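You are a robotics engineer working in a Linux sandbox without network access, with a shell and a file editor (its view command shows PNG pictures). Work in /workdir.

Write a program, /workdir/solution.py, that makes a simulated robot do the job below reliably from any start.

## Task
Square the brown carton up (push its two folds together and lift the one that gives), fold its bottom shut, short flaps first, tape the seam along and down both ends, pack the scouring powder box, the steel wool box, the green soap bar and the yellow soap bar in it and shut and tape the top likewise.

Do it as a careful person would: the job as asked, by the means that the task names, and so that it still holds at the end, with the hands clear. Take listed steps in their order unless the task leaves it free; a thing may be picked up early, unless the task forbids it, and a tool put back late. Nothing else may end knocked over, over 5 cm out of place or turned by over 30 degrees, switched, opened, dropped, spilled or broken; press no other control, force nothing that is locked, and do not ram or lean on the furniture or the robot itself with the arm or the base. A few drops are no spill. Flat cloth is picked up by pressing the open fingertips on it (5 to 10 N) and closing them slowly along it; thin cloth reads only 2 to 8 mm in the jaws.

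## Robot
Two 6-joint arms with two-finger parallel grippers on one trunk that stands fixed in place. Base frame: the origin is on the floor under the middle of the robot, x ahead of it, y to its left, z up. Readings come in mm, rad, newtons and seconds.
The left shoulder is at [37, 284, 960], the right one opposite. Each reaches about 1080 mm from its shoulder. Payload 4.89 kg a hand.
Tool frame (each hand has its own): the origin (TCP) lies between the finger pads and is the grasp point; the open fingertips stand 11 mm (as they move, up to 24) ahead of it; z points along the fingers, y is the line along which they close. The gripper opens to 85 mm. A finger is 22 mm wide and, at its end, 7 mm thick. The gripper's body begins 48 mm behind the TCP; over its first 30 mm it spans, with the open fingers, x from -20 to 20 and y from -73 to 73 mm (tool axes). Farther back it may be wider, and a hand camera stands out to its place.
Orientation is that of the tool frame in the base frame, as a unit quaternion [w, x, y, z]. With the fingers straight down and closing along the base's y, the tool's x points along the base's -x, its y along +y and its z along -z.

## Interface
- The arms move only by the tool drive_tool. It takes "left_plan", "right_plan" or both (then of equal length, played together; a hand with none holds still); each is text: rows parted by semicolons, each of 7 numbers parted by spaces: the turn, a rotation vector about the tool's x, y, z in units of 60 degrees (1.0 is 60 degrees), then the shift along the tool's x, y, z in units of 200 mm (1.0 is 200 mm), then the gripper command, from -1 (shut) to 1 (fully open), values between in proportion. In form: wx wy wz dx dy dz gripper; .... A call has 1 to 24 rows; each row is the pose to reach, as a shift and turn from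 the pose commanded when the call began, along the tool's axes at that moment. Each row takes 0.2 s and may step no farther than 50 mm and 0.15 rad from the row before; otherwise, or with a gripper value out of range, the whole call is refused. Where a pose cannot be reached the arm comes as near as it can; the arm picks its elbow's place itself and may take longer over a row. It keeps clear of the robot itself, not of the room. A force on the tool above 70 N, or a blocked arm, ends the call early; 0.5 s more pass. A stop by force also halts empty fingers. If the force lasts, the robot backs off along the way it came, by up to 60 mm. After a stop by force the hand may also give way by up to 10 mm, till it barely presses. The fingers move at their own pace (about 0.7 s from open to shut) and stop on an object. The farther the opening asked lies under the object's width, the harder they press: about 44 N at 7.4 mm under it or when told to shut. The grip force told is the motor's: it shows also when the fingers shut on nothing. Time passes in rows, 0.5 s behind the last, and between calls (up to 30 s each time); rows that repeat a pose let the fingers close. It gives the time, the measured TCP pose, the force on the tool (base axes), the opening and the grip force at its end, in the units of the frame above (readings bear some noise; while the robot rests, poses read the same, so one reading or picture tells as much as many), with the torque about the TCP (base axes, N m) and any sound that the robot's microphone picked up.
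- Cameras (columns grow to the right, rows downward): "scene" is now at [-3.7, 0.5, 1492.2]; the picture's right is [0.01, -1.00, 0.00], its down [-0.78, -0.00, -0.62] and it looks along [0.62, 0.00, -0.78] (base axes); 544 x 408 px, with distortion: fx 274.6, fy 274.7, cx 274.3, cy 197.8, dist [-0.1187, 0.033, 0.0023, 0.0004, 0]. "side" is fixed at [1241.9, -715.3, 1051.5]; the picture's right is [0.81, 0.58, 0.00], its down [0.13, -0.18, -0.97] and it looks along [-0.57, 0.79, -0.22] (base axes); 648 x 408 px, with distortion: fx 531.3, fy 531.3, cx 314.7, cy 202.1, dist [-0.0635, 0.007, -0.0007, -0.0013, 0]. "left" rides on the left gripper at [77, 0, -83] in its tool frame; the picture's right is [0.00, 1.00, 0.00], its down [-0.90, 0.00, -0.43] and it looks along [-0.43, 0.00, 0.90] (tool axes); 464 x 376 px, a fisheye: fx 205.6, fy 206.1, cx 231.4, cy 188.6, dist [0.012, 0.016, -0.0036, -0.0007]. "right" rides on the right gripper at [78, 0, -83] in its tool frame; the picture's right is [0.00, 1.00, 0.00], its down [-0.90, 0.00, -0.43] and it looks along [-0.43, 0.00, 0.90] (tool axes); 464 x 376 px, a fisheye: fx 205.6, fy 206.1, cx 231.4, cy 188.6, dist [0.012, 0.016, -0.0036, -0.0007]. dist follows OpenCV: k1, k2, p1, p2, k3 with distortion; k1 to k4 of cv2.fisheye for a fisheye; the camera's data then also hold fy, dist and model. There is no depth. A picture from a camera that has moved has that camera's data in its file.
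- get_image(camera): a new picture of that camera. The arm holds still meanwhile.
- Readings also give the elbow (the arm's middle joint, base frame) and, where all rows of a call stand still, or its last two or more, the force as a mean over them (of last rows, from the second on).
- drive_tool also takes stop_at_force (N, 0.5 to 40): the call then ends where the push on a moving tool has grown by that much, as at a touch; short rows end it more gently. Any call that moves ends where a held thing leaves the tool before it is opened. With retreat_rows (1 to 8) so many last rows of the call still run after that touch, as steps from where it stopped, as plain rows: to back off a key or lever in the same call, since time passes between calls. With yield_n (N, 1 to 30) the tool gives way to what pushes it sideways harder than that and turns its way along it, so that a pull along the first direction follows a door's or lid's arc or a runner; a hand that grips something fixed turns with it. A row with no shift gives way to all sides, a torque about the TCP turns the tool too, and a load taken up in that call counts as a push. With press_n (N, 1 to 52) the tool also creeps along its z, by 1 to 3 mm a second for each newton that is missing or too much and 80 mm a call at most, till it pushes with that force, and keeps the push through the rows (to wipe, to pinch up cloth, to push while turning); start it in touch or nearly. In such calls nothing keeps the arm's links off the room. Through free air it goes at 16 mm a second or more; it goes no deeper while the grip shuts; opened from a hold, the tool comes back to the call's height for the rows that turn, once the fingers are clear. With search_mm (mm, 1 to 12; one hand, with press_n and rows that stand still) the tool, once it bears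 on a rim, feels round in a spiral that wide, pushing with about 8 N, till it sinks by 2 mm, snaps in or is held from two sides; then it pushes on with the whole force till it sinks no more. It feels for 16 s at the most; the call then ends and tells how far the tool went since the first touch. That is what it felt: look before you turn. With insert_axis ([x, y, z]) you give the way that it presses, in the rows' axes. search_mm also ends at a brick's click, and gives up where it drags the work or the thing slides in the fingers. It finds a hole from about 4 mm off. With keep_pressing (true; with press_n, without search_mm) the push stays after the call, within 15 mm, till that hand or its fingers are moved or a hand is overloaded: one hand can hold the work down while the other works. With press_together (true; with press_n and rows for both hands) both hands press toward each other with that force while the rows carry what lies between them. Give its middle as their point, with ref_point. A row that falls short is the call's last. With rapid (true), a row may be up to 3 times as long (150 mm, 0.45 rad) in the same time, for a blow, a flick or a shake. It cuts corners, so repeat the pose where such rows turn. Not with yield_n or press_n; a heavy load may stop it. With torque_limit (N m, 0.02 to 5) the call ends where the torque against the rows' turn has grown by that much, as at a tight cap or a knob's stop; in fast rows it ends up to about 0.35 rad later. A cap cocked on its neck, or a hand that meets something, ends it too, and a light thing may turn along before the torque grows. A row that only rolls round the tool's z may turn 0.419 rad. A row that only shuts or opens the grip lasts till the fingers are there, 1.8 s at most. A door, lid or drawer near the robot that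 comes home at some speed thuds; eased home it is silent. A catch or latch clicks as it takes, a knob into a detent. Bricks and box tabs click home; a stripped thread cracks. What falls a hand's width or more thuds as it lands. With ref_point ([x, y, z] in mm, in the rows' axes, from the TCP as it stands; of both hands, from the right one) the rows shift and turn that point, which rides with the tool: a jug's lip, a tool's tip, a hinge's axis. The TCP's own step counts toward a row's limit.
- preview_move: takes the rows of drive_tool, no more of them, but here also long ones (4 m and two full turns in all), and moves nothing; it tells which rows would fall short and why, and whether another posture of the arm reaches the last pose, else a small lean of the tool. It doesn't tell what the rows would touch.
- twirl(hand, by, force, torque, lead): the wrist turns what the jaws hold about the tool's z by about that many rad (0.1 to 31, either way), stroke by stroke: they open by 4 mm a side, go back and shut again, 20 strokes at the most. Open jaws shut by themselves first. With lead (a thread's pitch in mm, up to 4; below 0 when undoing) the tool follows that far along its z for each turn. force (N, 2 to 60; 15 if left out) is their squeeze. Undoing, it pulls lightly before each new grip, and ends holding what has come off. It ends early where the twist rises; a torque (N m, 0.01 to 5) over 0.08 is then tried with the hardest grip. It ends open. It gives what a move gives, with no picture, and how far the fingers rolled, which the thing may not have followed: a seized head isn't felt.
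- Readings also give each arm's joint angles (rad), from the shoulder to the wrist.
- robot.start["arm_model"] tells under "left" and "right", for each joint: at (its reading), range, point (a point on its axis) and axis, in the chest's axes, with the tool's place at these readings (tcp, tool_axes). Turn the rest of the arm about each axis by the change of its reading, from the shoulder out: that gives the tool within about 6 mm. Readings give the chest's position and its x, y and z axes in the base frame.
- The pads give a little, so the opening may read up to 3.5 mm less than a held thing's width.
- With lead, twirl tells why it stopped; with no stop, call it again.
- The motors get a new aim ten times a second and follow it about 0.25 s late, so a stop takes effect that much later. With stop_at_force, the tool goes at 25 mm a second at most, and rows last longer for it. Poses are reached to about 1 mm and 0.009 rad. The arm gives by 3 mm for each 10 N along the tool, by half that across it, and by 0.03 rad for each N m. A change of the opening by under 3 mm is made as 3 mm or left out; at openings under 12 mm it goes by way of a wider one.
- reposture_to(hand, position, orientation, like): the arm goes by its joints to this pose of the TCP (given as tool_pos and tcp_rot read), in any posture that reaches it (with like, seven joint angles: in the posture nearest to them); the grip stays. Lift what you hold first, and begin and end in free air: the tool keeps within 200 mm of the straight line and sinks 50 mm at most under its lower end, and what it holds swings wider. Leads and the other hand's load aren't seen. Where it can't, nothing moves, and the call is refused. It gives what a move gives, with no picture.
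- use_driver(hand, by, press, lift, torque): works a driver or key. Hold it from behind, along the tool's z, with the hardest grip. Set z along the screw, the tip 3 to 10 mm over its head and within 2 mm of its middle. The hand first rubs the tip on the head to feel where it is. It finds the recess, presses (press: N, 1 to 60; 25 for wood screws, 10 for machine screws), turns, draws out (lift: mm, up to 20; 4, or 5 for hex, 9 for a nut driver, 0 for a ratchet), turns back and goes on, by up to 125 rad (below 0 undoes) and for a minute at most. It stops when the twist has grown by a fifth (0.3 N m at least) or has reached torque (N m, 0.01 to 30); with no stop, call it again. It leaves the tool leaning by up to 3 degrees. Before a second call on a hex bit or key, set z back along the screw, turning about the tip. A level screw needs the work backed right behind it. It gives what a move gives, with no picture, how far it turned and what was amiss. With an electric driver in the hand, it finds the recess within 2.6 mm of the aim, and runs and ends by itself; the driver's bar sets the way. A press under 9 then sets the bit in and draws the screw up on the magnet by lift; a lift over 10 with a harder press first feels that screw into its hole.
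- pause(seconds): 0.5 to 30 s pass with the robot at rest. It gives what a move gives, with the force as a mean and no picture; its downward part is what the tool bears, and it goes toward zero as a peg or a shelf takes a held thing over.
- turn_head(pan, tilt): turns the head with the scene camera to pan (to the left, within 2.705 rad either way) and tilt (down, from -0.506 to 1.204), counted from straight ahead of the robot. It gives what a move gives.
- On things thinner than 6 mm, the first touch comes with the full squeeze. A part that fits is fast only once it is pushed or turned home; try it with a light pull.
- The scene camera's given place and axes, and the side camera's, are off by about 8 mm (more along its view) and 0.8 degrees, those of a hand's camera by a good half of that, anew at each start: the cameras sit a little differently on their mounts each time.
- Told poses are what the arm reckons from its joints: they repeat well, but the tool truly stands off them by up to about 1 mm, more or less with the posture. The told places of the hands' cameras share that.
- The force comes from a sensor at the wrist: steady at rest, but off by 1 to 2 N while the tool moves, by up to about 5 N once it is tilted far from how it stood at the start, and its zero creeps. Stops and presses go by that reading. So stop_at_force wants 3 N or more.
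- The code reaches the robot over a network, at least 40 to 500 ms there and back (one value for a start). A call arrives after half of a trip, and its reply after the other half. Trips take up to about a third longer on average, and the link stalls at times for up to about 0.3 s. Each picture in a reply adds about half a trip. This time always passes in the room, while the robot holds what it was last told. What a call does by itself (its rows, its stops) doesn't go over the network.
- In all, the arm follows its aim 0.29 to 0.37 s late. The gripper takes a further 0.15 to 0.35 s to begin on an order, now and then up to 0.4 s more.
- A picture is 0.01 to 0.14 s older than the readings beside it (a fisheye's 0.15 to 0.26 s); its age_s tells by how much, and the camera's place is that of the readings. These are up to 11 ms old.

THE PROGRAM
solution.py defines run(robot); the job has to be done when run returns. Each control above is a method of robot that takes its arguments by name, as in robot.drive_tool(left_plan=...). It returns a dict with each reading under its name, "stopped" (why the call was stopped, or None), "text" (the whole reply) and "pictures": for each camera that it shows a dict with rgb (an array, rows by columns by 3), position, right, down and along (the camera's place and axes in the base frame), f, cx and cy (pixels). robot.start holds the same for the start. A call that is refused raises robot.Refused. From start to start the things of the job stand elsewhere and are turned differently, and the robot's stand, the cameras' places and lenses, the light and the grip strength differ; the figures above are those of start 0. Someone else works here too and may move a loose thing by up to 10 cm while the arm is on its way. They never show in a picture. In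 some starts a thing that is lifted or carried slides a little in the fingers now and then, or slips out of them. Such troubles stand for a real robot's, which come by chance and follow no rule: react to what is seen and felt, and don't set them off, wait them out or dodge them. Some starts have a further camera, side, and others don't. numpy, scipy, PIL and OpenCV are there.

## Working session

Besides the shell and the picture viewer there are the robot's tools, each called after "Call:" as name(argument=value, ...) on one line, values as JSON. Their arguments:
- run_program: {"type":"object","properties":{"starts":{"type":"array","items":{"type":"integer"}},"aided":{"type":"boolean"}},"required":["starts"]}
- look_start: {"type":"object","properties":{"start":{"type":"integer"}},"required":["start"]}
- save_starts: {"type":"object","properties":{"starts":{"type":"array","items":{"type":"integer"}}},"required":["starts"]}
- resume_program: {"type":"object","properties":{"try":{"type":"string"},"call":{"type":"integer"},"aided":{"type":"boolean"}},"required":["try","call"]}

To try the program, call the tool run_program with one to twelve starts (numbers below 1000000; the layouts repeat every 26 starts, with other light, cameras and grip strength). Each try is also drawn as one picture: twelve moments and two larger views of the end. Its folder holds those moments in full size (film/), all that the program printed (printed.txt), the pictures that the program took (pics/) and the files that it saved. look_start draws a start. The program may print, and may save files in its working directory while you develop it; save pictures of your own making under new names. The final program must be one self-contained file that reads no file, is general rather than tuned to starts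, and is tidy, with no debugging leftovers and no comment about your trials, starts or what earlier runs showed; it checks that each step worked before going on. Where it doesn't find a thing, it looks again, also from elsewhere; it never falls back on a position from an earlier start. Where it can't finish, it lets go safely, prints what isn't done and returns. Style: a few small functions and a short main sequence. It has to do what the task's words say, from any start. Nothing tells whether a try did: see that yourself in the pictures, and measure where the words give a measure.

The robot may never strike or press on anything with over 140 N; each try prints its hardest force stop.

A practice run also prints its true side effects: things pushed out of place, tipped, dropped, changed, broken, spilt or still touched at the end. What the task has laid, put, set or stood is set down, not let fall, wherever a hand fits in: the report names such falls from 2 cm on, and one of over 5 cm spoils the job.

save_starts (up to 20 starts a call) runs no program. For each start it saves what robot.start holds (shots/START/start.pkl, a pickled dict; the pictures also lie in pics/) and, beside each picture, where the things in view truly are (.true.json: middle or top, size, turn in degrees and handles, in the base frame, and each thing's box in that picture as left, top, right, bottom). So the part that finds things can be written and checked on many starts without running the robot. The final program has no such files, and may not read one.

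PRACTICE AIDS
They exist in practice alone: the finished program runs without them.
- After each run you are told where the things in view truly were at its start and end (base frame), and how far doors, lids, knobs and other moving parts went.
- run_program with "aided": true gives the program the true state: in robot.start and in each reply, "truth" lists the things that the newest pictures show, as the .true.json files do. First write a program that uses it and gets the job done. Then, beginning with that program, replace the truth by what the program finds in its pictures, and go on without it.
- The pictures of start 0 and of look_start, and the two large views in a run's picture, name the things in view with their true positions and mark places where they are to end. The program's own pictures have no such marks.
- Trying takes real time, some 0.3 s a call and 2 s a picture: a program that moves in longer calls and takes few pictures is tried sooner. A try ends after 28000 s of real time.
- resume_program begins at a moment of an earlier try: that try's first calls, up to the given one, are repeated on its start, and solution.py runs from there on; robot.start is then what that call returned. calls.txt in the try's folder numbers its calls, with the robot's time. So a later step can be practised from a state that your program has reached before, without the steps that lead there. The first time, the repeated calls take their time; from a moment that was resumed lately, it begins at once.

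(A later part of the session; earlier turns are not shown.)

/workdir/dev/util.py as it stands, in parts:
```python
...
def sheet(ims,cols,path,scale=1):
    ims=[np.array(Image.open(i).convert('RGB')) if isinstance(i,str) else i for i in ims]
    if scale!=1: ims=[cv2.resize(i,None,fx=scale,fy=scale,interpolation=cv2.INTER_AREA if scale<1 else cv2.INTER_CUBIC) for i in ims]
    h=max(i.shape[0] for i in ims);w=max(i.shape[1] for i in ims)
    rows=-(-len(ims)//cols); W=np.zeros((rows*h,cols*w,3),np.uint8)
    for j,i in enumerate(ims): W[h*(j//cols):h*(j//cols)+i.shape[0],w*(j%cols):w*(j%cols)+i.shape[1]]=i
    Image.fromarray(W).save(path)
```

Call:
run_program(starts=[6,11,15], aided=true)

```text
start 6: the program ran to its end; ended at 10 s after 7 calls; force stops 0; side effects: none; picture: runs/034_start6/film.png
truly, at the start (base frame, mm): brown carton middle [711.0, -17.0, 743.0], turned -1.0 degrees; scouring powder box middle [423.0, 109.0, 765.0], turned -4.0 degrees; brown carton inside top [710.0, -62.0, 820.0], turned -1.0 degrees; steel wool box middle [523.0, 104.0, 764.0], turned 0.0 degrees; green soap bar middle [417.0, -15.0, 761.0], turned -1.0 degrees; yellow soap bar middle [517.0, -20.0, 761.0], turned -6.0 degrees; brown carton left bottom flap middle [674.0, -101.0, 750.0], turned to 0.0 degrees (shut 90.0, open 0.0); brown carton front bottom flap middle [709.0, -106.0, 743.0], turned to 0.0 degrees (shut 90.0, open 0.0); checked towel middle [542.0, 427.0, 767.0], its own corners [[455.0, 474.0, 743.0], [550.0, 416.0, 742.0], [641.0, 377.0, 743.0], [522.0, 514.0, 743.0]], 23% lying open; carton leaflet middle [904.0, 352.0, 874.0], turned -7.0 degrees; brown carton left top flap middle [678.0, 69.0, 750.0], turned to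 0.0 degrees (shut 90.0, open 0.0); brown carton front top flap middle [713.0, 72.0, 743.0], turned to 0.0 degrees (shut 90.0, open 0.0); brown carton back bottom flap middle [859.0, -109.0, 753.0], turned to 0.0 degrees (shut 90.0, open 0.0); brown carton left wall middle [676.0, -16.0, 750.0], turned to 2.0 degrees (shut 90.0, open 0.0); brown carton right bottom flap middle [894.0, -106.0, 746.0], turned to -0.0 degrees (shut 90.0, open 0.0); blue tray middle [470.0, 44.0, 748.0], turned -3.0 degrees
truly, at the end (base frame, mm): brown carton middle [711.0, -17.0, 743.0], turned -1.0 degrees; scouring powder box middle [423.0, 109.0, 765.0], turned -4.0 degrees; brown carton inside top [710.0, -62.0, 820.0], turned -1.0 degrees; steel wool box middle [523.0, 104.0, 764.0], turned 0.0 degrees; green soap bar middle [417.0, -15.0, 761.0], turned -1.0 degrees; yellow soap bar middle [517.0, -20.0, 761.0], turned -6.0 degrees; checked towel middle [542.0, 427.0, 767.0], its own corners [[455.0, 474.0, 743.0], [550.0, 416.0, 742.0], [641.0, 377.0, 743.0], [522.0, 514.0, 743.0]], 23% lying open; brown carton front bottom flap middle [709.0, -106.0, 743.0], turned to 0.0 degrees (shut 90.0, open 0.0); brown carton back bottom flap middle [859.0, -109.0, 753.0], turned to 0.0 degrees (shut 90.0, open 0.0); brown carton left bottom flap middle [674.0, -101.0, 750.0], turned to 0.0 degrees (shut 90.0, open 0.0); brown carton right bottom flap middle [894.0, -106.0, 746.0], turned to -0.0 degrees (shut 90.0, open 0.0); brown carton back wall middle [861.0, -20.0, 753.0], turned to 178.0 degrees (shut 90.0, open 0.0); brown carton left wall middle [676.0, -16.0, 750.0], turned to 2.0 degrees (shut 90.0, open 0.0); brown carton right wall middle [896.0, -21.0, 746.0], turned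 to 2.0 degrees (shut 90.0, open 0.0)
truly, parts that move: brown carton left bottom flap turns from 90 (shut) to 0 (open) degrees: 0 at the start, 0 to 0 on the way, 0 at the end; brown carton front bottom flap turns from 90 (shut) to 0 (open) degrees: 0 at the start, 0 to 0 on the way, 0 at the end; brown carton left top flap turns from 90 (shut) to 0 (open) degrees: 0 at the start, 0 to 0 on the way, 0 at the end; brown carton front top flap turns from 90 (shut) to 0 (open) degrees: 0 at the start, 0 to 0 on the way, 0 at the end; brown carton back bottom flap turns from 90 (shut) to 0 (open) degrees: 0 at the start, 0 to 0 on the way, 0 at the end; brown carton left wall turns from 90 (shut) to 0 (open) degrees: 2 at the start, 2 to 2 on the way, 2 at the end; brown carton right bottom flap turns from 90 (shut) to 0 (open) degrees: -0 at the start, -0 to -0 on the way, -0 at the end; brown carton back wall turns from 90 (shut) to 0 (open) degrees: 178 at the start, 178 to 178 on the way, 178 at the end
t=3.0 n=11 | l p[ 430.  380. 1060.] err[ 0.   0.4 -0.2] 0.006 F[-0.3  0.   0.5] w85.1 | r p[ 430. -480. 1060.] err[ 0.1  0.  -0.2] 0.003 F[-0.1  0.7  2.5] w85.1  
t=9.6 n=14 | r p[ 760. -330. 1000.] err[-0.4  0.1  0.1] 0.004 F[-2.2  2.6  2.9] w85.1  
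[('carton leaflet', [904.0, 352.0, 874.0], -7.0), ('blue tray', [470.0, 44.0, 748.0], -3.0)]

start 11: the program ran to its end; ended at 9 s after 7 calls; force stops 0; side effects: none; picture: runs/034_start11/film.png
truly, at the start (base frame, mm): scouring powder box middle [410.0, 181.0, 762.0], turned -5.0 degrees; brown carton inside top [718.0, 21.0, 817.0], turned 2.0 degrees; steel wool box middle [510.0, 174.0, 761.0], turned -1.0 degrees; green soap bar middle [401.0, 58.0, 758.0], turned -2.0 degrees; yellow soap bar middle [501.0, 51.0, 758.0], turned -7.0 degrees; brown carton left bottom flap middle [684.0, -20.0, 747.0], turned to 0.0 degrees (shut 90.0, open 0.0); checked towel middle [505.0, 469.0, 764.0], its own corners [[415.0, 510.0, 740.0], [514.0, 459.0, 740.0], [606.0, 426.0, 740.0], [479.0, 554.0, 740.0]], 23% lying open; brown carton front bottom flap middle [720.0, -23.0, 741.0], turned to 0.0 degrees (shut 90.0, open 0.0); blue tray middle [456.0, 116.0, 745.0], turned -4.0 degrees; brown carton left wall middle [682.0, 65.0, 747.0], turned to 2.0 degrees (shut 90.0, open 0.0); brown carton left top flap middle [680.0, 150.0, 747.0], turned to 0.0 degrees (shut 90.0, open 0.0); brown carton front top flap middle [715.0, 154.0, 741.0], turned to 0.0 degrees (shut 90.0, open 0.0); carton leaflet middle [866.0, 407.0, 872.0], turned 2.0 degrees
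truly, at the end (base frame, mm): brown carton middle [717.0, 66.0, 741.0], turned 2.0 degrees; scouring powder box middle [410.0, 181.0, 762.0], turned -5.0 degrees; brown carton inside top [718.0, 21.0, 817.0], turned 2.0 degrees; steel wool box middle [510.0, 174.0, 761.0], turned -1.0 degrees; green soap bar middle [401.0, 58.0, 758.0], turned -2.0 degrees; yellow soap bar middle [501.0, 51.0, 758.0], turned -7.0 degrees; checked towel middle [505.0, 469.0, 764.0], its own corners [[415.0, 510.0, 740.0], [514.0, 459.0, 740.0], [606.0, 426.0, 740.0], [479.0, 554.0, 740.0]], 23% lying open; brown carton front bottom flap middle [720.0, -23.0, 741.0], turned to 0.0 degrees (shut 90.0, open 0.0); brown carton left bottom flap middle [684.0, -20.0, 747.0], turned to 0.0 degrees (shut 90.0, open 0.0); brown carton back bottom flap middle [869.0, -19.0, 750.0], turned to 0.0 degrees (shut 90.0, open 0.0); blue tray middle [456.0, 116.0, 745.0], turned -4.0 degrees; brown carton right bottom flap middle [904.0, -14.0, 743.0], turned to -0.0 degrees (shut 90.0, open 0.0)
truly, parts that move: brown carton left bottom flap turns from 90 (shut) to 0 (open) degrees: 0 at the start, 0 to 0 on the way, 0 at the end; brown carton front bottom flap turns from 90 (shut) to 0 (open) degrees: 0 at the start, 0 to 0 on the way, 0 at the end; brown carton left wall turns from 90 (shut) to 0 (open) degrees: 2 at the start, 2 to 2 on the way, 2 at the end; brown carton left top flap turns from 90 (shut) to 0 (open) degrees: 0 at the start, 0 to 0 on the way, 0 at the end; brown carton front top flap turns from 90 (shut) to 0 (open) degrees: 0 at the start, 0 to 0 on the way, 0 at the end; brown carton back bottom flap turns from 90 (shut) to 0 (open) degrees: 0 at the start, 0 to 0 on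 the way, 0 at the end; brown carton right bottom flap turns from 90 (shut) to 0 (open) degrees: -0 at the start, -0 to -0 on the way, -0 at the end
t=3.5 n=14 | l p[ 430.  380. 1060.] err[-0.2  0.4 -0.3] 0.006 F[0.3 0.  0.9] w85.0 | r p[ 430. -480. 1060.] err[0.2 0.5 0. ] 0.002 F[-1.5  0.6  1.2] w85.0  
t=9.0 n=14 | r p[ 760. -329.  999.] err[-0.2  0.7 -0.6] 0.002 F[-1.7 -0.7  1.8] w85.0  
[('blue tray', [456.0, 116.0, 745.0], -4.0), ('carton leaflet', [866.0, 407.0, 872.0], 2.0)]

start 15: the program ran to its end; ended at 11 s after 7 calls; force stops 0; side effects: none; picture: runs/034_start15/film.png
truly, at the start (base frame, mm): brown carton middle [702.0, 122.0, 747.0], turned -15.0 degrees; scouring powder box middle [377.0, 217.0, 768.0], turned -2.0 degrees; brown carton inside top [691.0, 78.0, 823.0], turned -15.0 degrees; steel wool box middle [477.0, 215.0, 767.0], turned 2.0 degrees; green soap bar middle [375.0, 93.0, 764.0], turned 1.0 degrees; yellow soap bar middle [475.0, 91.0, 764.0], turned -4.0 degrees; checked towel middle [440.0, 513.0, 770.0], its own corners [[345.0, 542.0, 746.0], [450.0, 503.0, 746.0], [546.0, 483.0, 746.0], [403.0, 594.0, 746.0]], 23% lying open; brown carton back bottom flap middle [824.0, -3.0, 756.0], turned to 0.0 degrees (shut 90.0, open 0.0); carton leaflet middle [818.0, 488.0, 878.0], turned 7.0 degrees; brown carton front bottom flap middle [679.0, 36.0, 747.0], turned to 0.0 degrees (shut 90.0, open 0.0); brown carton right bottom flap middle [859.0, -9.0, 749.0], turned to -0.0 degrees (shut 90.0, open 0.0); brown carton left bottom flap middle [646.0, 49.0, 753.0], turned to 0.0 degrees (shut 90.0, open 0.0); brown carton left top flap middle [690.0, 213.0, 753.0], turned to 0.0 degrees (shut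 90.0, open 0.0); brown carton front top flap middle [725.0, 207.0, 747.0], turned to 0.0 degrees (shut 90.0, open 0.0); brown carton back wall middle [847.0, 82.0, 756.0], turned to 178.0 degrees (shut 90.0, open 0.0); blue tray middle [426.0, 154.0, 751.0], turned -1.0 degrees
truly, at the end (base frame, mm): brown carton middle [702.0, 122.0, 747.0], turned -15.0 degrees; scouring powder box middle [377.0, 217.0, 768.0], turned -2.0 degrees; brown carton inside top [691.0, 78.0, 823.0], turned -15.0 degrees; steel wool box middle [477.0, 215.0, 767.0], turned 2.0 degrees; green soap bar middle [375.0, 93.0, 764.0], turned 1.0 degrees; yellow soap bar middle [475.0, 91.0, 764.0], turned -4.0 degrees; checked towel middle [440.0, 513.0, 770.0], its own corners [[345.0, 542.0, 746.0], [450.0, 503.0, 746.0], [546.0, 483.0, 746.0], [403.0, 594.0, 746.0]], 23% lying open; blue tray middle [426.0, 154.0, 751.0], turned -1.0 degrees; brown carton back bottom flap middle [824.0, -3.0, 756.0], turned to 0.0 degrees (shut 90.0, open 0.0); brown carton right bottom flap middle [859.0, -9.0, 749.0], turned to -0.0 degrees (shut 90.0, open 0.0); brown carton left top flap middle [690.0, 213.0, 753.0], turned to 0.0 degrees (shut 90.0, open 0.0)
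truly, parts that move: brown carton back bottom flap turns from 90 (shut) to 0 (open) degrees: 0 at the start, 0 to 0 on the way, 0 at the end; brown carton front bottom flap turns from 90 (shut) to 0 (open) degrees: 0 at the start, 0 to 0 on the way, 0 at the end; brown carton right bottom flap turns from 90 (shut) to 0 (open) degrees: -0 at the start, -0 to -0 on the way, -0 at the end; brown carton left bottom flap turns from 90 (shut) to 0 (open) degrees: 0 at the start, 0 to 0 on the way, 0 at the end; brown carton left top flap turns from 90 (shut) to 0 (open) degrees: 0 at the start, 0 to 0 on the way, 0 at the end; brown carton front top flap turns from 90 (shut) to 0 (open) degrees: 0 at the start, 0 to 0 on the way, 0 at the end; brown carton back wall turns from 90 (shut) to 0 (open) degrees: 178 at the start, 178 to 178 on the way, 178 at the end
t=3.8 n=15 | l p[ 430.  380. 1060.] err[ 0.2 -0.2  0.3] 0.003 F[1.2 0.7 1.2] w85.1 | r p[ 430. -480. 1059.] err[ 0.   0.4 -0.7] 0.003 F[ 2.   3.  -0.4] w85.1  
t=10.3 n=14 | r p[ 760. -330. 1000.] err[ 0.  -0.3 -0.3] 0.003 F[ 2.6  3.2 -0.5] w85.1  
[('carton leaflet', [818.0, 488.0, 878.0], 7.0), ('blue tray', [426.0, 154.0, 751.0], -1.0)]
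```

```bash
cd /workdir && ls dev runs | head -100 && cat dev/lib0.py
```

```text
dev:
e1.py
e10.py
e11.py
e12.py
e13.py
e14.py
e15.py
e2.py
e3.py
e4.py
e5.py
e6.py
e7.py
e8.py
e9.py
lib0.py
show.py
util.py

runs:
003_start10
004_start10
005_start10
006_start10
007_start10
008_start10
009_start10
010_start10
011_start10
012_start10
013_start10
014_start10
015_start10
016_start10
017_start10
018_start10
019_start10
020_start10
021_start10
022_start10
023_start10
024_start10
025_start10
026_start10
027_start10
028_start10
029_start10
030_start10
031_start10
032_start10
033_start10
034_start11
034_start15
034_start6
import time
import numpy as np
import cv2
from scipy.spatial.transform import Rotation

UP = np.array([0.0, 0.0, 1.0])
np.set_printoptions(precision=2, suppress=True, linewidth=200)

def unit(v):
    v = np.asarray(v, float)
    return v / np.linalg.norm(v)

def pose(p, z, x=None, y=None):
    z = unit(z)
    if x is None:
        x = np.cross(y, z)
    y = unit(np.cross(z, x))
    T = np.eye(4)
    T[:3, 0], T[:3, 1], T[:3, 2], T[:3, 3] = np.cross(y, z), y, z, p
    return T

def shift(*v):
    T = np.eye(4)
    T[:3, 3] = v if len(v) == 3 else v[0]
    return T

def turn(axis, degrees, about=(0, 0, 0)):
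    T = np.eye(4)
    T[:3, :3] = Rotation.from_rotvec(unit(axis) * np.radians(degrees)).as_matrix()
    T[:3, 3] = about - T[:3, :3] @ np.asarray(about, float)
    return T

inv = np.linalg.inv
X, Y, Z = np.eye(3)

def at(T, *p):
    p = np.asarray(p if len(p) == 3 else p[0], float)
    return p @ T[:3, :3].T + T[:3, 3]

def rotvec(R):
    return Rotation.from_matrix(R[:3, :3]).as_rotvec()

def between(A, B, s):
    T = np.eye(4)
    T[:3, :3] = A[:3, :3] @ Rotation.from_rotvec(s * rotvec(A[:3, :3].T @ B[:3, :3])).as_matrix()
    T[:3, 3] = A[:3, 3] + s * (B[:3, 3] - A[:3, 3])
    return T

def gap(A, B):
    return np.linalg.norm(A[:3, 3] - B[:3, 3]), np.linalg.norm(rotvec(A[:3, :3].T @ B[:3, :3]))

def ik(side, T, flip=1):
    m = np.array([1, -1 if side == 'left' else 1, 1])
    x, z = T[:3, 0] * m, T[:3, 2] * m
    w = T[:3, 3] * m - 242 * z - (60, -420, 960)
    rho = np.hypot(w[0], w[1])
    if rho < 140: return None
    q1 = np.arctan2(w[1], w[0]) - np.arcsin(134 / rho)
    e, n = np.array([np.cos(q1), np.sin(q1), 0]), np.array([-np.sin(q1), np.cos(q1), 0])
    a = flip * unit(np.cross(z, n))
    q6 = flip * np.arccos(np.clip(z @ n, -1, 1))
    q7 = np.arctan2(np.cross(-a, x) @ z, -a @ x)
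    p = w - 100 * a
    r, h = p @ e, p[2]
    c = (r * r + h * h - 425 ** 2 - 392 ** 2) / (2 * 425 * 392)
    if abs(c) > 1: return None
    q4 = np.arccos(c)
    q2 = np.arctan2(r, h) - np.arctan2(392 * np.sin(q4), 425 + 392 * c)
    q5 = (q2 + q4 - np.arctan2(-a[2], a @ e) + 1.33) % (2 * np.pi) - 1.33
    return np.array([q1, q2, 0, q4, q5, q6, q7])

def fk(side, q):
    e, n = np.array([np.cos(q[0]), np.sin(q[0]), 0]), np.array([-np.sin(q[0]), np.cos(q[0]), 0])
    out = lambda t: np.sin(t) * e + np.cos(t) * UP
    a = out(q[1] + q[3] - q[4] + np.pi / 2)
    z = np.cross(n, a) * np.sin(q[5]) + n * np.cos(q[5])
    x = -a * np.cos(q[6]) + np.cross(z, -a) * np.sin(q[6])
    p = (60, -420, 960) + 425 * out(q[1]) + 392 * out(q[1] + q[3]) + 134 * n + 100 * a + 242 * z
    m = np.array([1, -1 if side == 'left' else 1, 1])
    return pose(p * m, z * m, x=x * m)

CAM = pose((77.5, 0, -83), (-0.43, 0, 0.9), x=(0, 1, 0))

class Bot:
    def __init__(self, robot):
        self.robot = robot
        self.reply = robot.start
        self.aim = {s: self.measured(s) for s in ('left', 'right')}
        self.grip = {s: (0 if self.reply[s + '_gripper_force'] > 5 else min(85, self.reply[s + '_gripper_width'])) for s in ('left', 'right')}
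        self.T = {}
        self.note(robot.start)
        self.t0 = time.time()

    def note(self, r):
        if 'left_tool_pos' in r: self.reply = r
        for t in r.get('truth') or []:
            self.T[t['name']] = t
        return r

    def measured(self, s):
        T = shift(self.reply[s + '_tool_pos'])
        T[:3, :3] = Rotation.from_quat(self.reply[s + '_tcp_rot'], scalar_first=True).as_matrix()
        return T

    def force(self, s):
        return np.array(self.reply[s + '_wrist_force'])

    def look(self, cam):
        r = self.note(self.robot.get_image(camera=cam))
        return r['pictures'][cam]

    def send(self, rows, **opts):
        plans = {}
        for s, lst in rows.items():
            B = inv(self.aim[s])
            plans[s + '_plan'] = '; '.join(' '.join('%.5f' % v for v in (*(rotvec(B @ T) / np.radians(60)), *((B @ T)[:3, 3] / 200), np.clip(g / 42.5 - 1, -1, 1))) for T, g in lst)
        r = self.note(self.robot.drive_tool(**plans, **opts))
        msg = 't=%.1f n=%d' % (r['time'], len(lst))
        for s, lst in rows.items():
            self.aim[s], self.grip[s] = lst[-1]
            M = self.measured(s)
            msg += ' | %s p%s err%s %.3f F%s w%.1f' % (s[0], M[:3, 3].round(0), (M[:3, 3] - self.aim[s][:3, 3]).round(1), gap(M, self.aim[s])[1], self.force(s), r[s + '_gripper_width'])
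            if r['stopped'] or opts.get('press_n') or opts.get('yield_n'):
                self.aim[s] = M
        if r['stopped']:
            for s in self.aim: self.aim[s] = self.measured(s)
        extra = {k: v for k, v in r.items() if k not in self.robot.start and k not in ('truth',) and 'joints allow' not in k and not k.startswith('stopped') and 'mean force' not in k}
        print(msg, (r['stopped'] or '').replace('the force on the tool changed by as much as was asked; the commanded pose now lies on the row\'s line, as far along as the tool got','touch'), extra or '')
        assert not any('out of reach' in k for k in r), 'reach'
        return r

    def move(self, left=None, right=None, gl=None, gr=None, step=45, ang=0.14, hold=0, **opts):
        paths = {}
        for s, p, g in (('left', left, gl), ('right', right, gr)):
            if p is None and g is None: continue
            p = [self.aim[s]] if p is None else [p] if isinstance(p, np.ndarray) and p.ndim == 2 else list(p)
            paths[s] = [self.aim[s]] + p
        grip = {'left': self.grip['left'] if gl is None else gl, 'right': self.grip['right'] if gr is None else gr}
        n = max(map(len, paths.values()))
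        for s in paths: paths[s] += [paths[s][-1]] * (n - len(paths[s]))
        rows = {s: [] for s in paths}
        for i in range(n - 1):
            k = max(1, int(np.ceil(max(max(gap(p[i], p[i + 1])[0] / step, gap(p[i], p[i + 1])[1] / ang) for p in paths.values()) - 1e-6)))
            for s, p in paths.items():
                rows[s] += [(between(p[i], p[i + 1], (j + 1) / k), grip[s]) for j in range(k)]
        for s in rows: rows[s] += [rows[s][-1]] * hold
        n = len(rows[s])
        i = 0
        while i < n:
            r = self.send({s: v[i:i + 24] for s, v in rows.items()}, **opts)
            if r['stopped'] and 'held thing left' in r['stopped']:
                i += int(r['stopped'].split()[3]) - 1
                return self.move(**{s: [T for T, g in v[i:]] for s, v in rows.items()}, gl=gl, gr=gr, step=step, ang=ang, **opts)
            if r['stopped']: break
            i += 24
        return r

    def transit(self, left=None, right=None, lift=60, **opts):
        paths = {}
        for s, T in (('left', left), ('right', right)):
            if T is None: continue
            flip = np.sign(self.reply[s + '_joint angles'][5])
            qa, qb = ik(s, shift(0, 0, lift) @ self.aim[s], flip), ik(s, shift(0, 0, lift) @ T, flip)
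            assert qa is not None and qb is not None, 'unreachable'
            paths[s] = [fk(s, qa + (qb - qa) * t) for t in np.linspace(0, 1, 7)] + [T]
        return self.move(**paths, **opts)

    def go(self, s, path=None, g=None, **opts):
        return self.move(**{s: path, 'g' + s[0]: g}, **opts)

def cam_pose(eye, target, x):
    """Tool pose with the hand camera at eye looking at target; x: rough tool x."""
    z = unit(np.asarray(target, float) - eye)
    return pose(eye, z, y=-np.asarray(x, float)) @ inv(CAM)

def state(b, cams=('side',)):
    b.T = {}
    for c in cams: b.look(c)
    out = []
    for n, t in sorted(b.T.items()):
        if 'now' in t and abs(t['now']) > 0.05: out.append('%s=%.1f' % (''.join(w[:2] for w in n.split()[2:4]), t['now']))
        elif n in SHOW: out.append('%s %s y%s t%s' % (n[-6:], t['centre'], t['yaw'], t['tilt']))
    print('   STATE', ' '.join(out))

SHOW = ['brown carton']

def ahead(w): return np.interp(w, [0, 20, 40, 60, 85], [24, 23.5, 21.3, 18, 11])
def sind(a): return np.sin(np.radians(a))
def cosd(a): return np.cos(np.radians(a))
def down(x): return pose((0, 0, 0), -UP, x=x)
def upside(b, cams=('side', 'scene')):
    """frame at table under carton centre, x = u (left wall -> right wall), z up"""
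    state(b, cams)
    c = b.T['brown carton']
    F = shift(c['centre'][0], c['centre'][1], 747) @ turn(Z, c['yaw'])
    return F @ shift(0, 77, 0)
ROLLER = np.array([141.5, -50.5, 0])
def gun_at(G, u, z, beta):
    return G @ pose((u, 0, z), -Y, x=(cosd(beta), 0, -sind(beta))) @ shift(-ROLLER)
GRASP = shift(-42, -19, 0) @ turn(Y, -30) @ down(X)
```

```bash
cd /workdir && cat dev/util.py dev/show.py dev/e15.py; ls runs/034_start6/pics
```

```text
import json,glob,pickle,numpy as np,cv2
from PIL import Image
def truth(i):
    T={}
    for f in glob.glob(f'/workdir/shots/{i}/pics/*.true.json'):
        for t in json.load(open(f))['things']: T[t['name']]=t
    return T
def start(i): return pickle.load(open(f'/workdir/shots/{i}/start.pkl','rb'))
def loadpic(path):
    p=json.load(open(path[:-4]+'.json'))
    for k in('position','right','down','along','dist'): p[k]=np.array(p[k],float)
    p['rgb']=np.array(Image.open(path).convert('RGB')); return p
def project(p,P):
    P=np.asarray(P,float); d=(P-p['position'])@np.array([p['right'],p['down'],p['along']]).T
    k=p['dist']
    if p['model']=='fisheye':
        r=np.hypot(d[...,0],d[...,1])+1e-9; t=np.arctan2(r,d[...,2]); t2=t*t
        s=t*(1+t2*(k[0]+t2*(k[1]+t2*(k[2]+t2*k[3]))))/r
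        s=np.where(t<1.45,s,1e3)
        x,y=d[...,0]*s,d[...,1]*s
    else:
        z=np.maximum(d[...,2],1e-3);a,b=d[...,0]/z,d[...,1]/z; r2=a*a+b*b
        s=1+r2*(k[0]+r2*(k[1]+r2*k[4]))
        x=a*s+2*k[2]*a*b+k[3]*(r2+2*a*a); y=b*s+k[2]*(r2+2*b*b)+2*k[3]*a*b
    return np.stack([p['cx']+p['f']*x,p['cy']+p['fy']*y],-1)
def plane(p,o,u,v,w,h):
    I,J=np.meshgrid(np.arange(w),np.arange(h))
    P=np.array(o,float)+I[...,None]*np.array(u,float)+J[...,None]*np.array(v,float)
    m=np.clip(project(p,P),-1e4,1e4).astype(np.float32)
    return cv2.remap(p['rgb'],m[...,0],m[...,1],cv2.INTER_CUBIC)
def sheet(ims,cols,path,scale=1):
    ims=[np.array(Image.open(i).convert('RGB')) if isinstance(i,str) else i for i in ims]
    if scale!=1: ims=[cv2.resize(i,None,fx=scale,fy=scale,interpolation=cv2.INTER_AREA if scale<1 else cv2.INTER_CUBIC) for i in ims]
    h=max(i.shape[0] for i in ims);w=max(i.shape[1] for i in ims)
    rows=-(-len(ims)//cols); W=np.zeros((rows*h,cols*w,3),np.uint8)
    for j,i in enumerate(ims): W[h*(j//cols):h*(j//cols)+i.shape[0],w*(j%cols):w*(j%cols)+i.shape[1]]=i
    Image.fromarray(W).save(path)
import sys; sys.path.insert(0,'/workdir/dev')
from util import *
# usage: show.py run cols scale sel...   sel: cam:idx (idx python index or slice)
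run=sys.argv[1]
if run=='last': run=sorted(glob.glob('/workdir/runs/*'))[-1]
else: run=sorted(glob.glob(f'/workdir/runs/{run}*'))[-1]
ims=[]
for s in sys.argv[4:]:
    cam,idx=s.split(':',1); crop=None
    if '@' in idx: idx,crop=idx.split('@'); crop=list(map(int,crop.split(',')))
    fs=sorted(glob.glob(f'{run}/film/*.png')) if cam=='film' else sorted(glob.glob(f'{run}/pics/*_{cam}.png'),key=lambda f:int(f.split('/')[-1].split('_')[0]))
    r=eval(f'fs[{idx}]'); r=r if isinstance(r,list) else [r]
    for f in r:
        im=np.array(Image.open(f).convert('RGB'))
        if crop: im=im[crop[1]:crop[3],crop[0]:crop[2]].copy()
        im=cv2.resize(im,None,fx=float(sys.argv[3]),fy=float(sys.argv[3]),interpolation=cv2.INTER_AREA if float(sys.argv[3])<1 else cv2.INTER_CUBIC)
        cv2.putText(im,f.split('/')[-1][:-4],(3,12),0,0.4,(0,255,255),1); ims.append(im)
sheet(ims,int(sys.argv[2]),'/workdir/tmp/a.png')
def run(robot):
    b = Bot(robot)
    L = pose((430, 380, 1060), (0.5, -0.25, -0.8), x=-X)
    R = pose((430, -480, 1060), (0.5, 0.25, -0.8), x=-X)
    b.transit(left=L, right=R, lift=0)
    robot.turn_head(pan=0.0, tilt=0.85)
    for c in ('scene', 'left', 'right'): b.look(c)
    b.transit(right=pose((760, -330, 1000), (0.8, 0.3 if b.T.get('blue tray', {'centre': [400]})['centre'][0] < 500 else -0.3, -0.6), x=-X), lift=0)
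    b.look('right')
    print([(n, t['centre'], t.get('yaw')) for n, t in b.T.items() if 'gun' in n or 'tray' in n or 'leaf' in n or 'sheet' in n])
000_left.json
000_left.png
000_right.json
000_right.png
000_scene.json
000_scene.png
000_side.json
000_side.png
003_scene.json
003_scene.png
004_left.json
004_left.png
005_right.json
005_right.png
007_right.json
007_right.png
```

```bash
cd /workdir && python3 - <<'E'
import sys; sys.path.insert(0,'dev')
from util import *
ims=[]
for s in (6,11,15):
    for n in ('003_scene','005_right','007_right'):
        ims.append(f'runs/034_start{s}/pics/{n}.png')
sheet(ims,3,'tmp/a.png')
E
for s in 6 11 15; do tail -n 30 runs/034_start$s/printed.txt | cut -c1-400; ls runs/034_start$s; done
```

```text
t=3.0 n=11 | l p[ 430.  380. 1060.] err[ 0.   0.4 -0.2] 0.006 F[-0.3  0.   0.5] w85.1 | r p[ 430. -480. 1060.] err[ 0.1  0.  -0.2] 0.003 F[-0.1  0.7  2.5] w85.1  
t=9.6 n=14 | r p[ 760. -330. 1000.] err[-0.4  0.1  0.1] 0.004 F[-2.2  2.6  2.9] w85.1  
[('carton leaflet', [904.0, 352.0, 874.0], -7.0), ('blue tray', [470.0, 44.0, 748.0], -3.0)]
calls.txt
film
film.png
pics
printed.txt
solution.py
t=3.5 n=14 | l p[ 430.  380. 1060.] err[-0.2  0.4 -0.3] 0.006 F[0.3 0.  0.9] w85.0 | r p[ 430. -480. 1060.] err[0.2 0.5 0. ] 0.002 F[-1.5  0.6  1.2] w85.0  
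t=9.0 n=14 | r p[ 760. -329.  999.] err[-0.2  0.7 -0.6] 0.002 F[-1.7 -0.7  1.8] w85.0  
[('blue tray', [456.0, 116.0, 745.0], -4.0), ('carton leaflet', [866.0, 407.0, 872.0], 2.0)]
calls.txt
film
film.png
pics
printed.txt
solution.py
t=3.8 n=15 | l p[ 430.  380. 1060.] err[ 0.2 -0.2  0.3] 0.003 F[1.2 0.7 1.2] w85.1 | r p[ 430. -480. 1059.] err[ 0.   0.4 -0.7] 0.003 F[ 2.   3.  -0.4] w85.1  
t=10.3 n=14 | r p[ 760. -330. 1000.] err[ 0.  -0.3 -0.3] 0.003 F[ 2.6  3.2 -0.5] w85.1  
[('carton leaflet', [818.0, 488.0, 878.0], 7.0), ('blue tray', [426.0, 154.0, 751.0], -1.0)]
calls.txt
film
film.png
pics
printed.txt
solution.pyTraceback (most recent call last):
  File "<stdin>", line 7, in <module>
  File "/workdir/dev/util.py", line 32, in sheet
    ims=[np.array(Image.open(i).convert('RGB')) if isinstance(i,str) else i for i in ims]
                  ~~~~~~~~~~^^^
    fp = builtins.open(filename, "rb")
FileNotFoundError: [Errno 2] No such file or directory: 'runs/034_start15/pics/003_scene.png'
```

View /workdir/tmp/a.png

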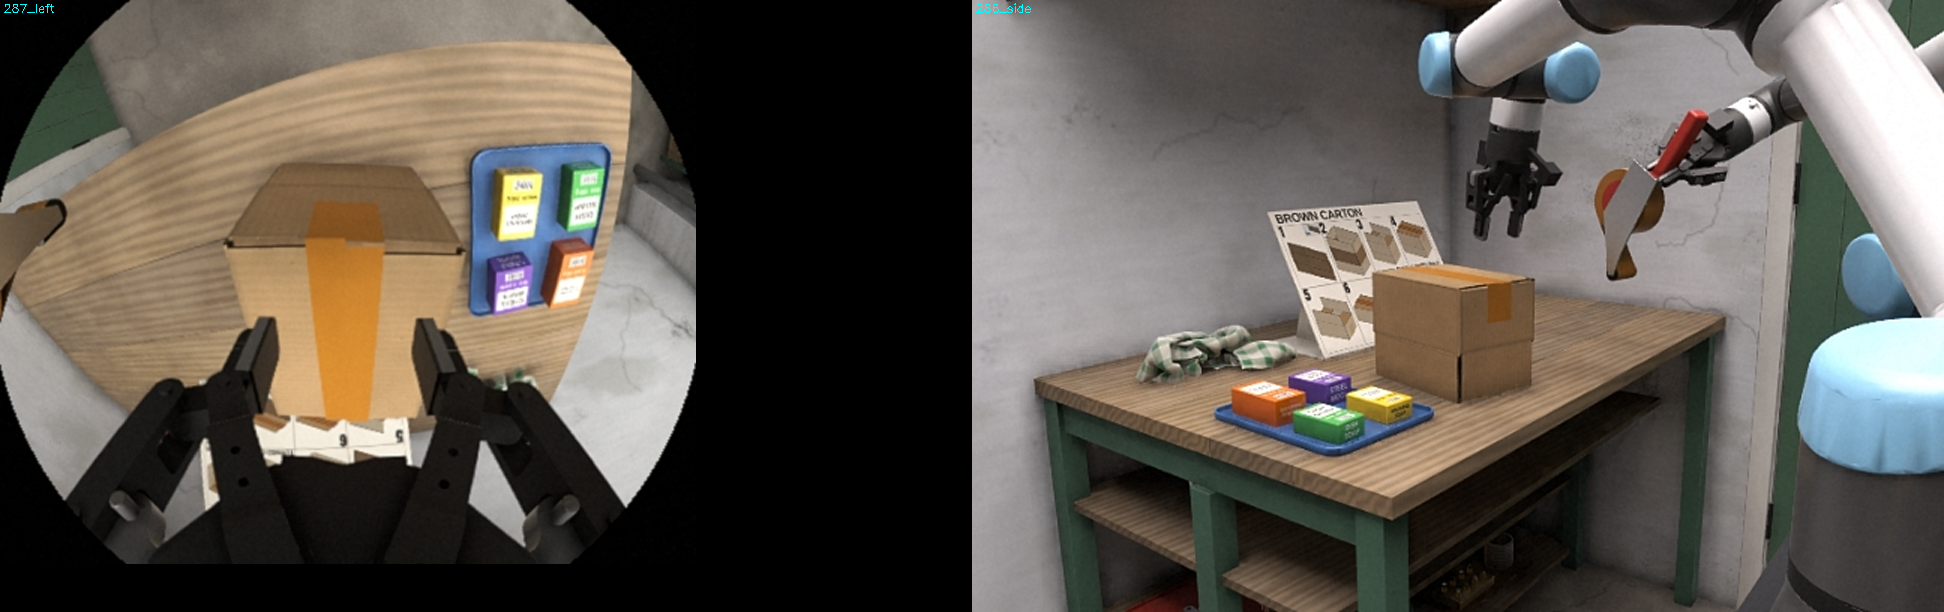

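```bash
cd /workdir && python3 - <<'E'
import sys; sys.path.insert(0,'dev')
from util import *
ims=[]
for s in (6,11,15):
    ims.append(sorted(glob.glob(f'runs/034_start{s}/pics/*scene.png'))[-1])
    ims+=sorted(glob.glob(f'runs/034_start{s}/pics/*right.png'))[-2:]
sheet(ims,3,'tmp/a.png')
E
```

```text
(no output)
```

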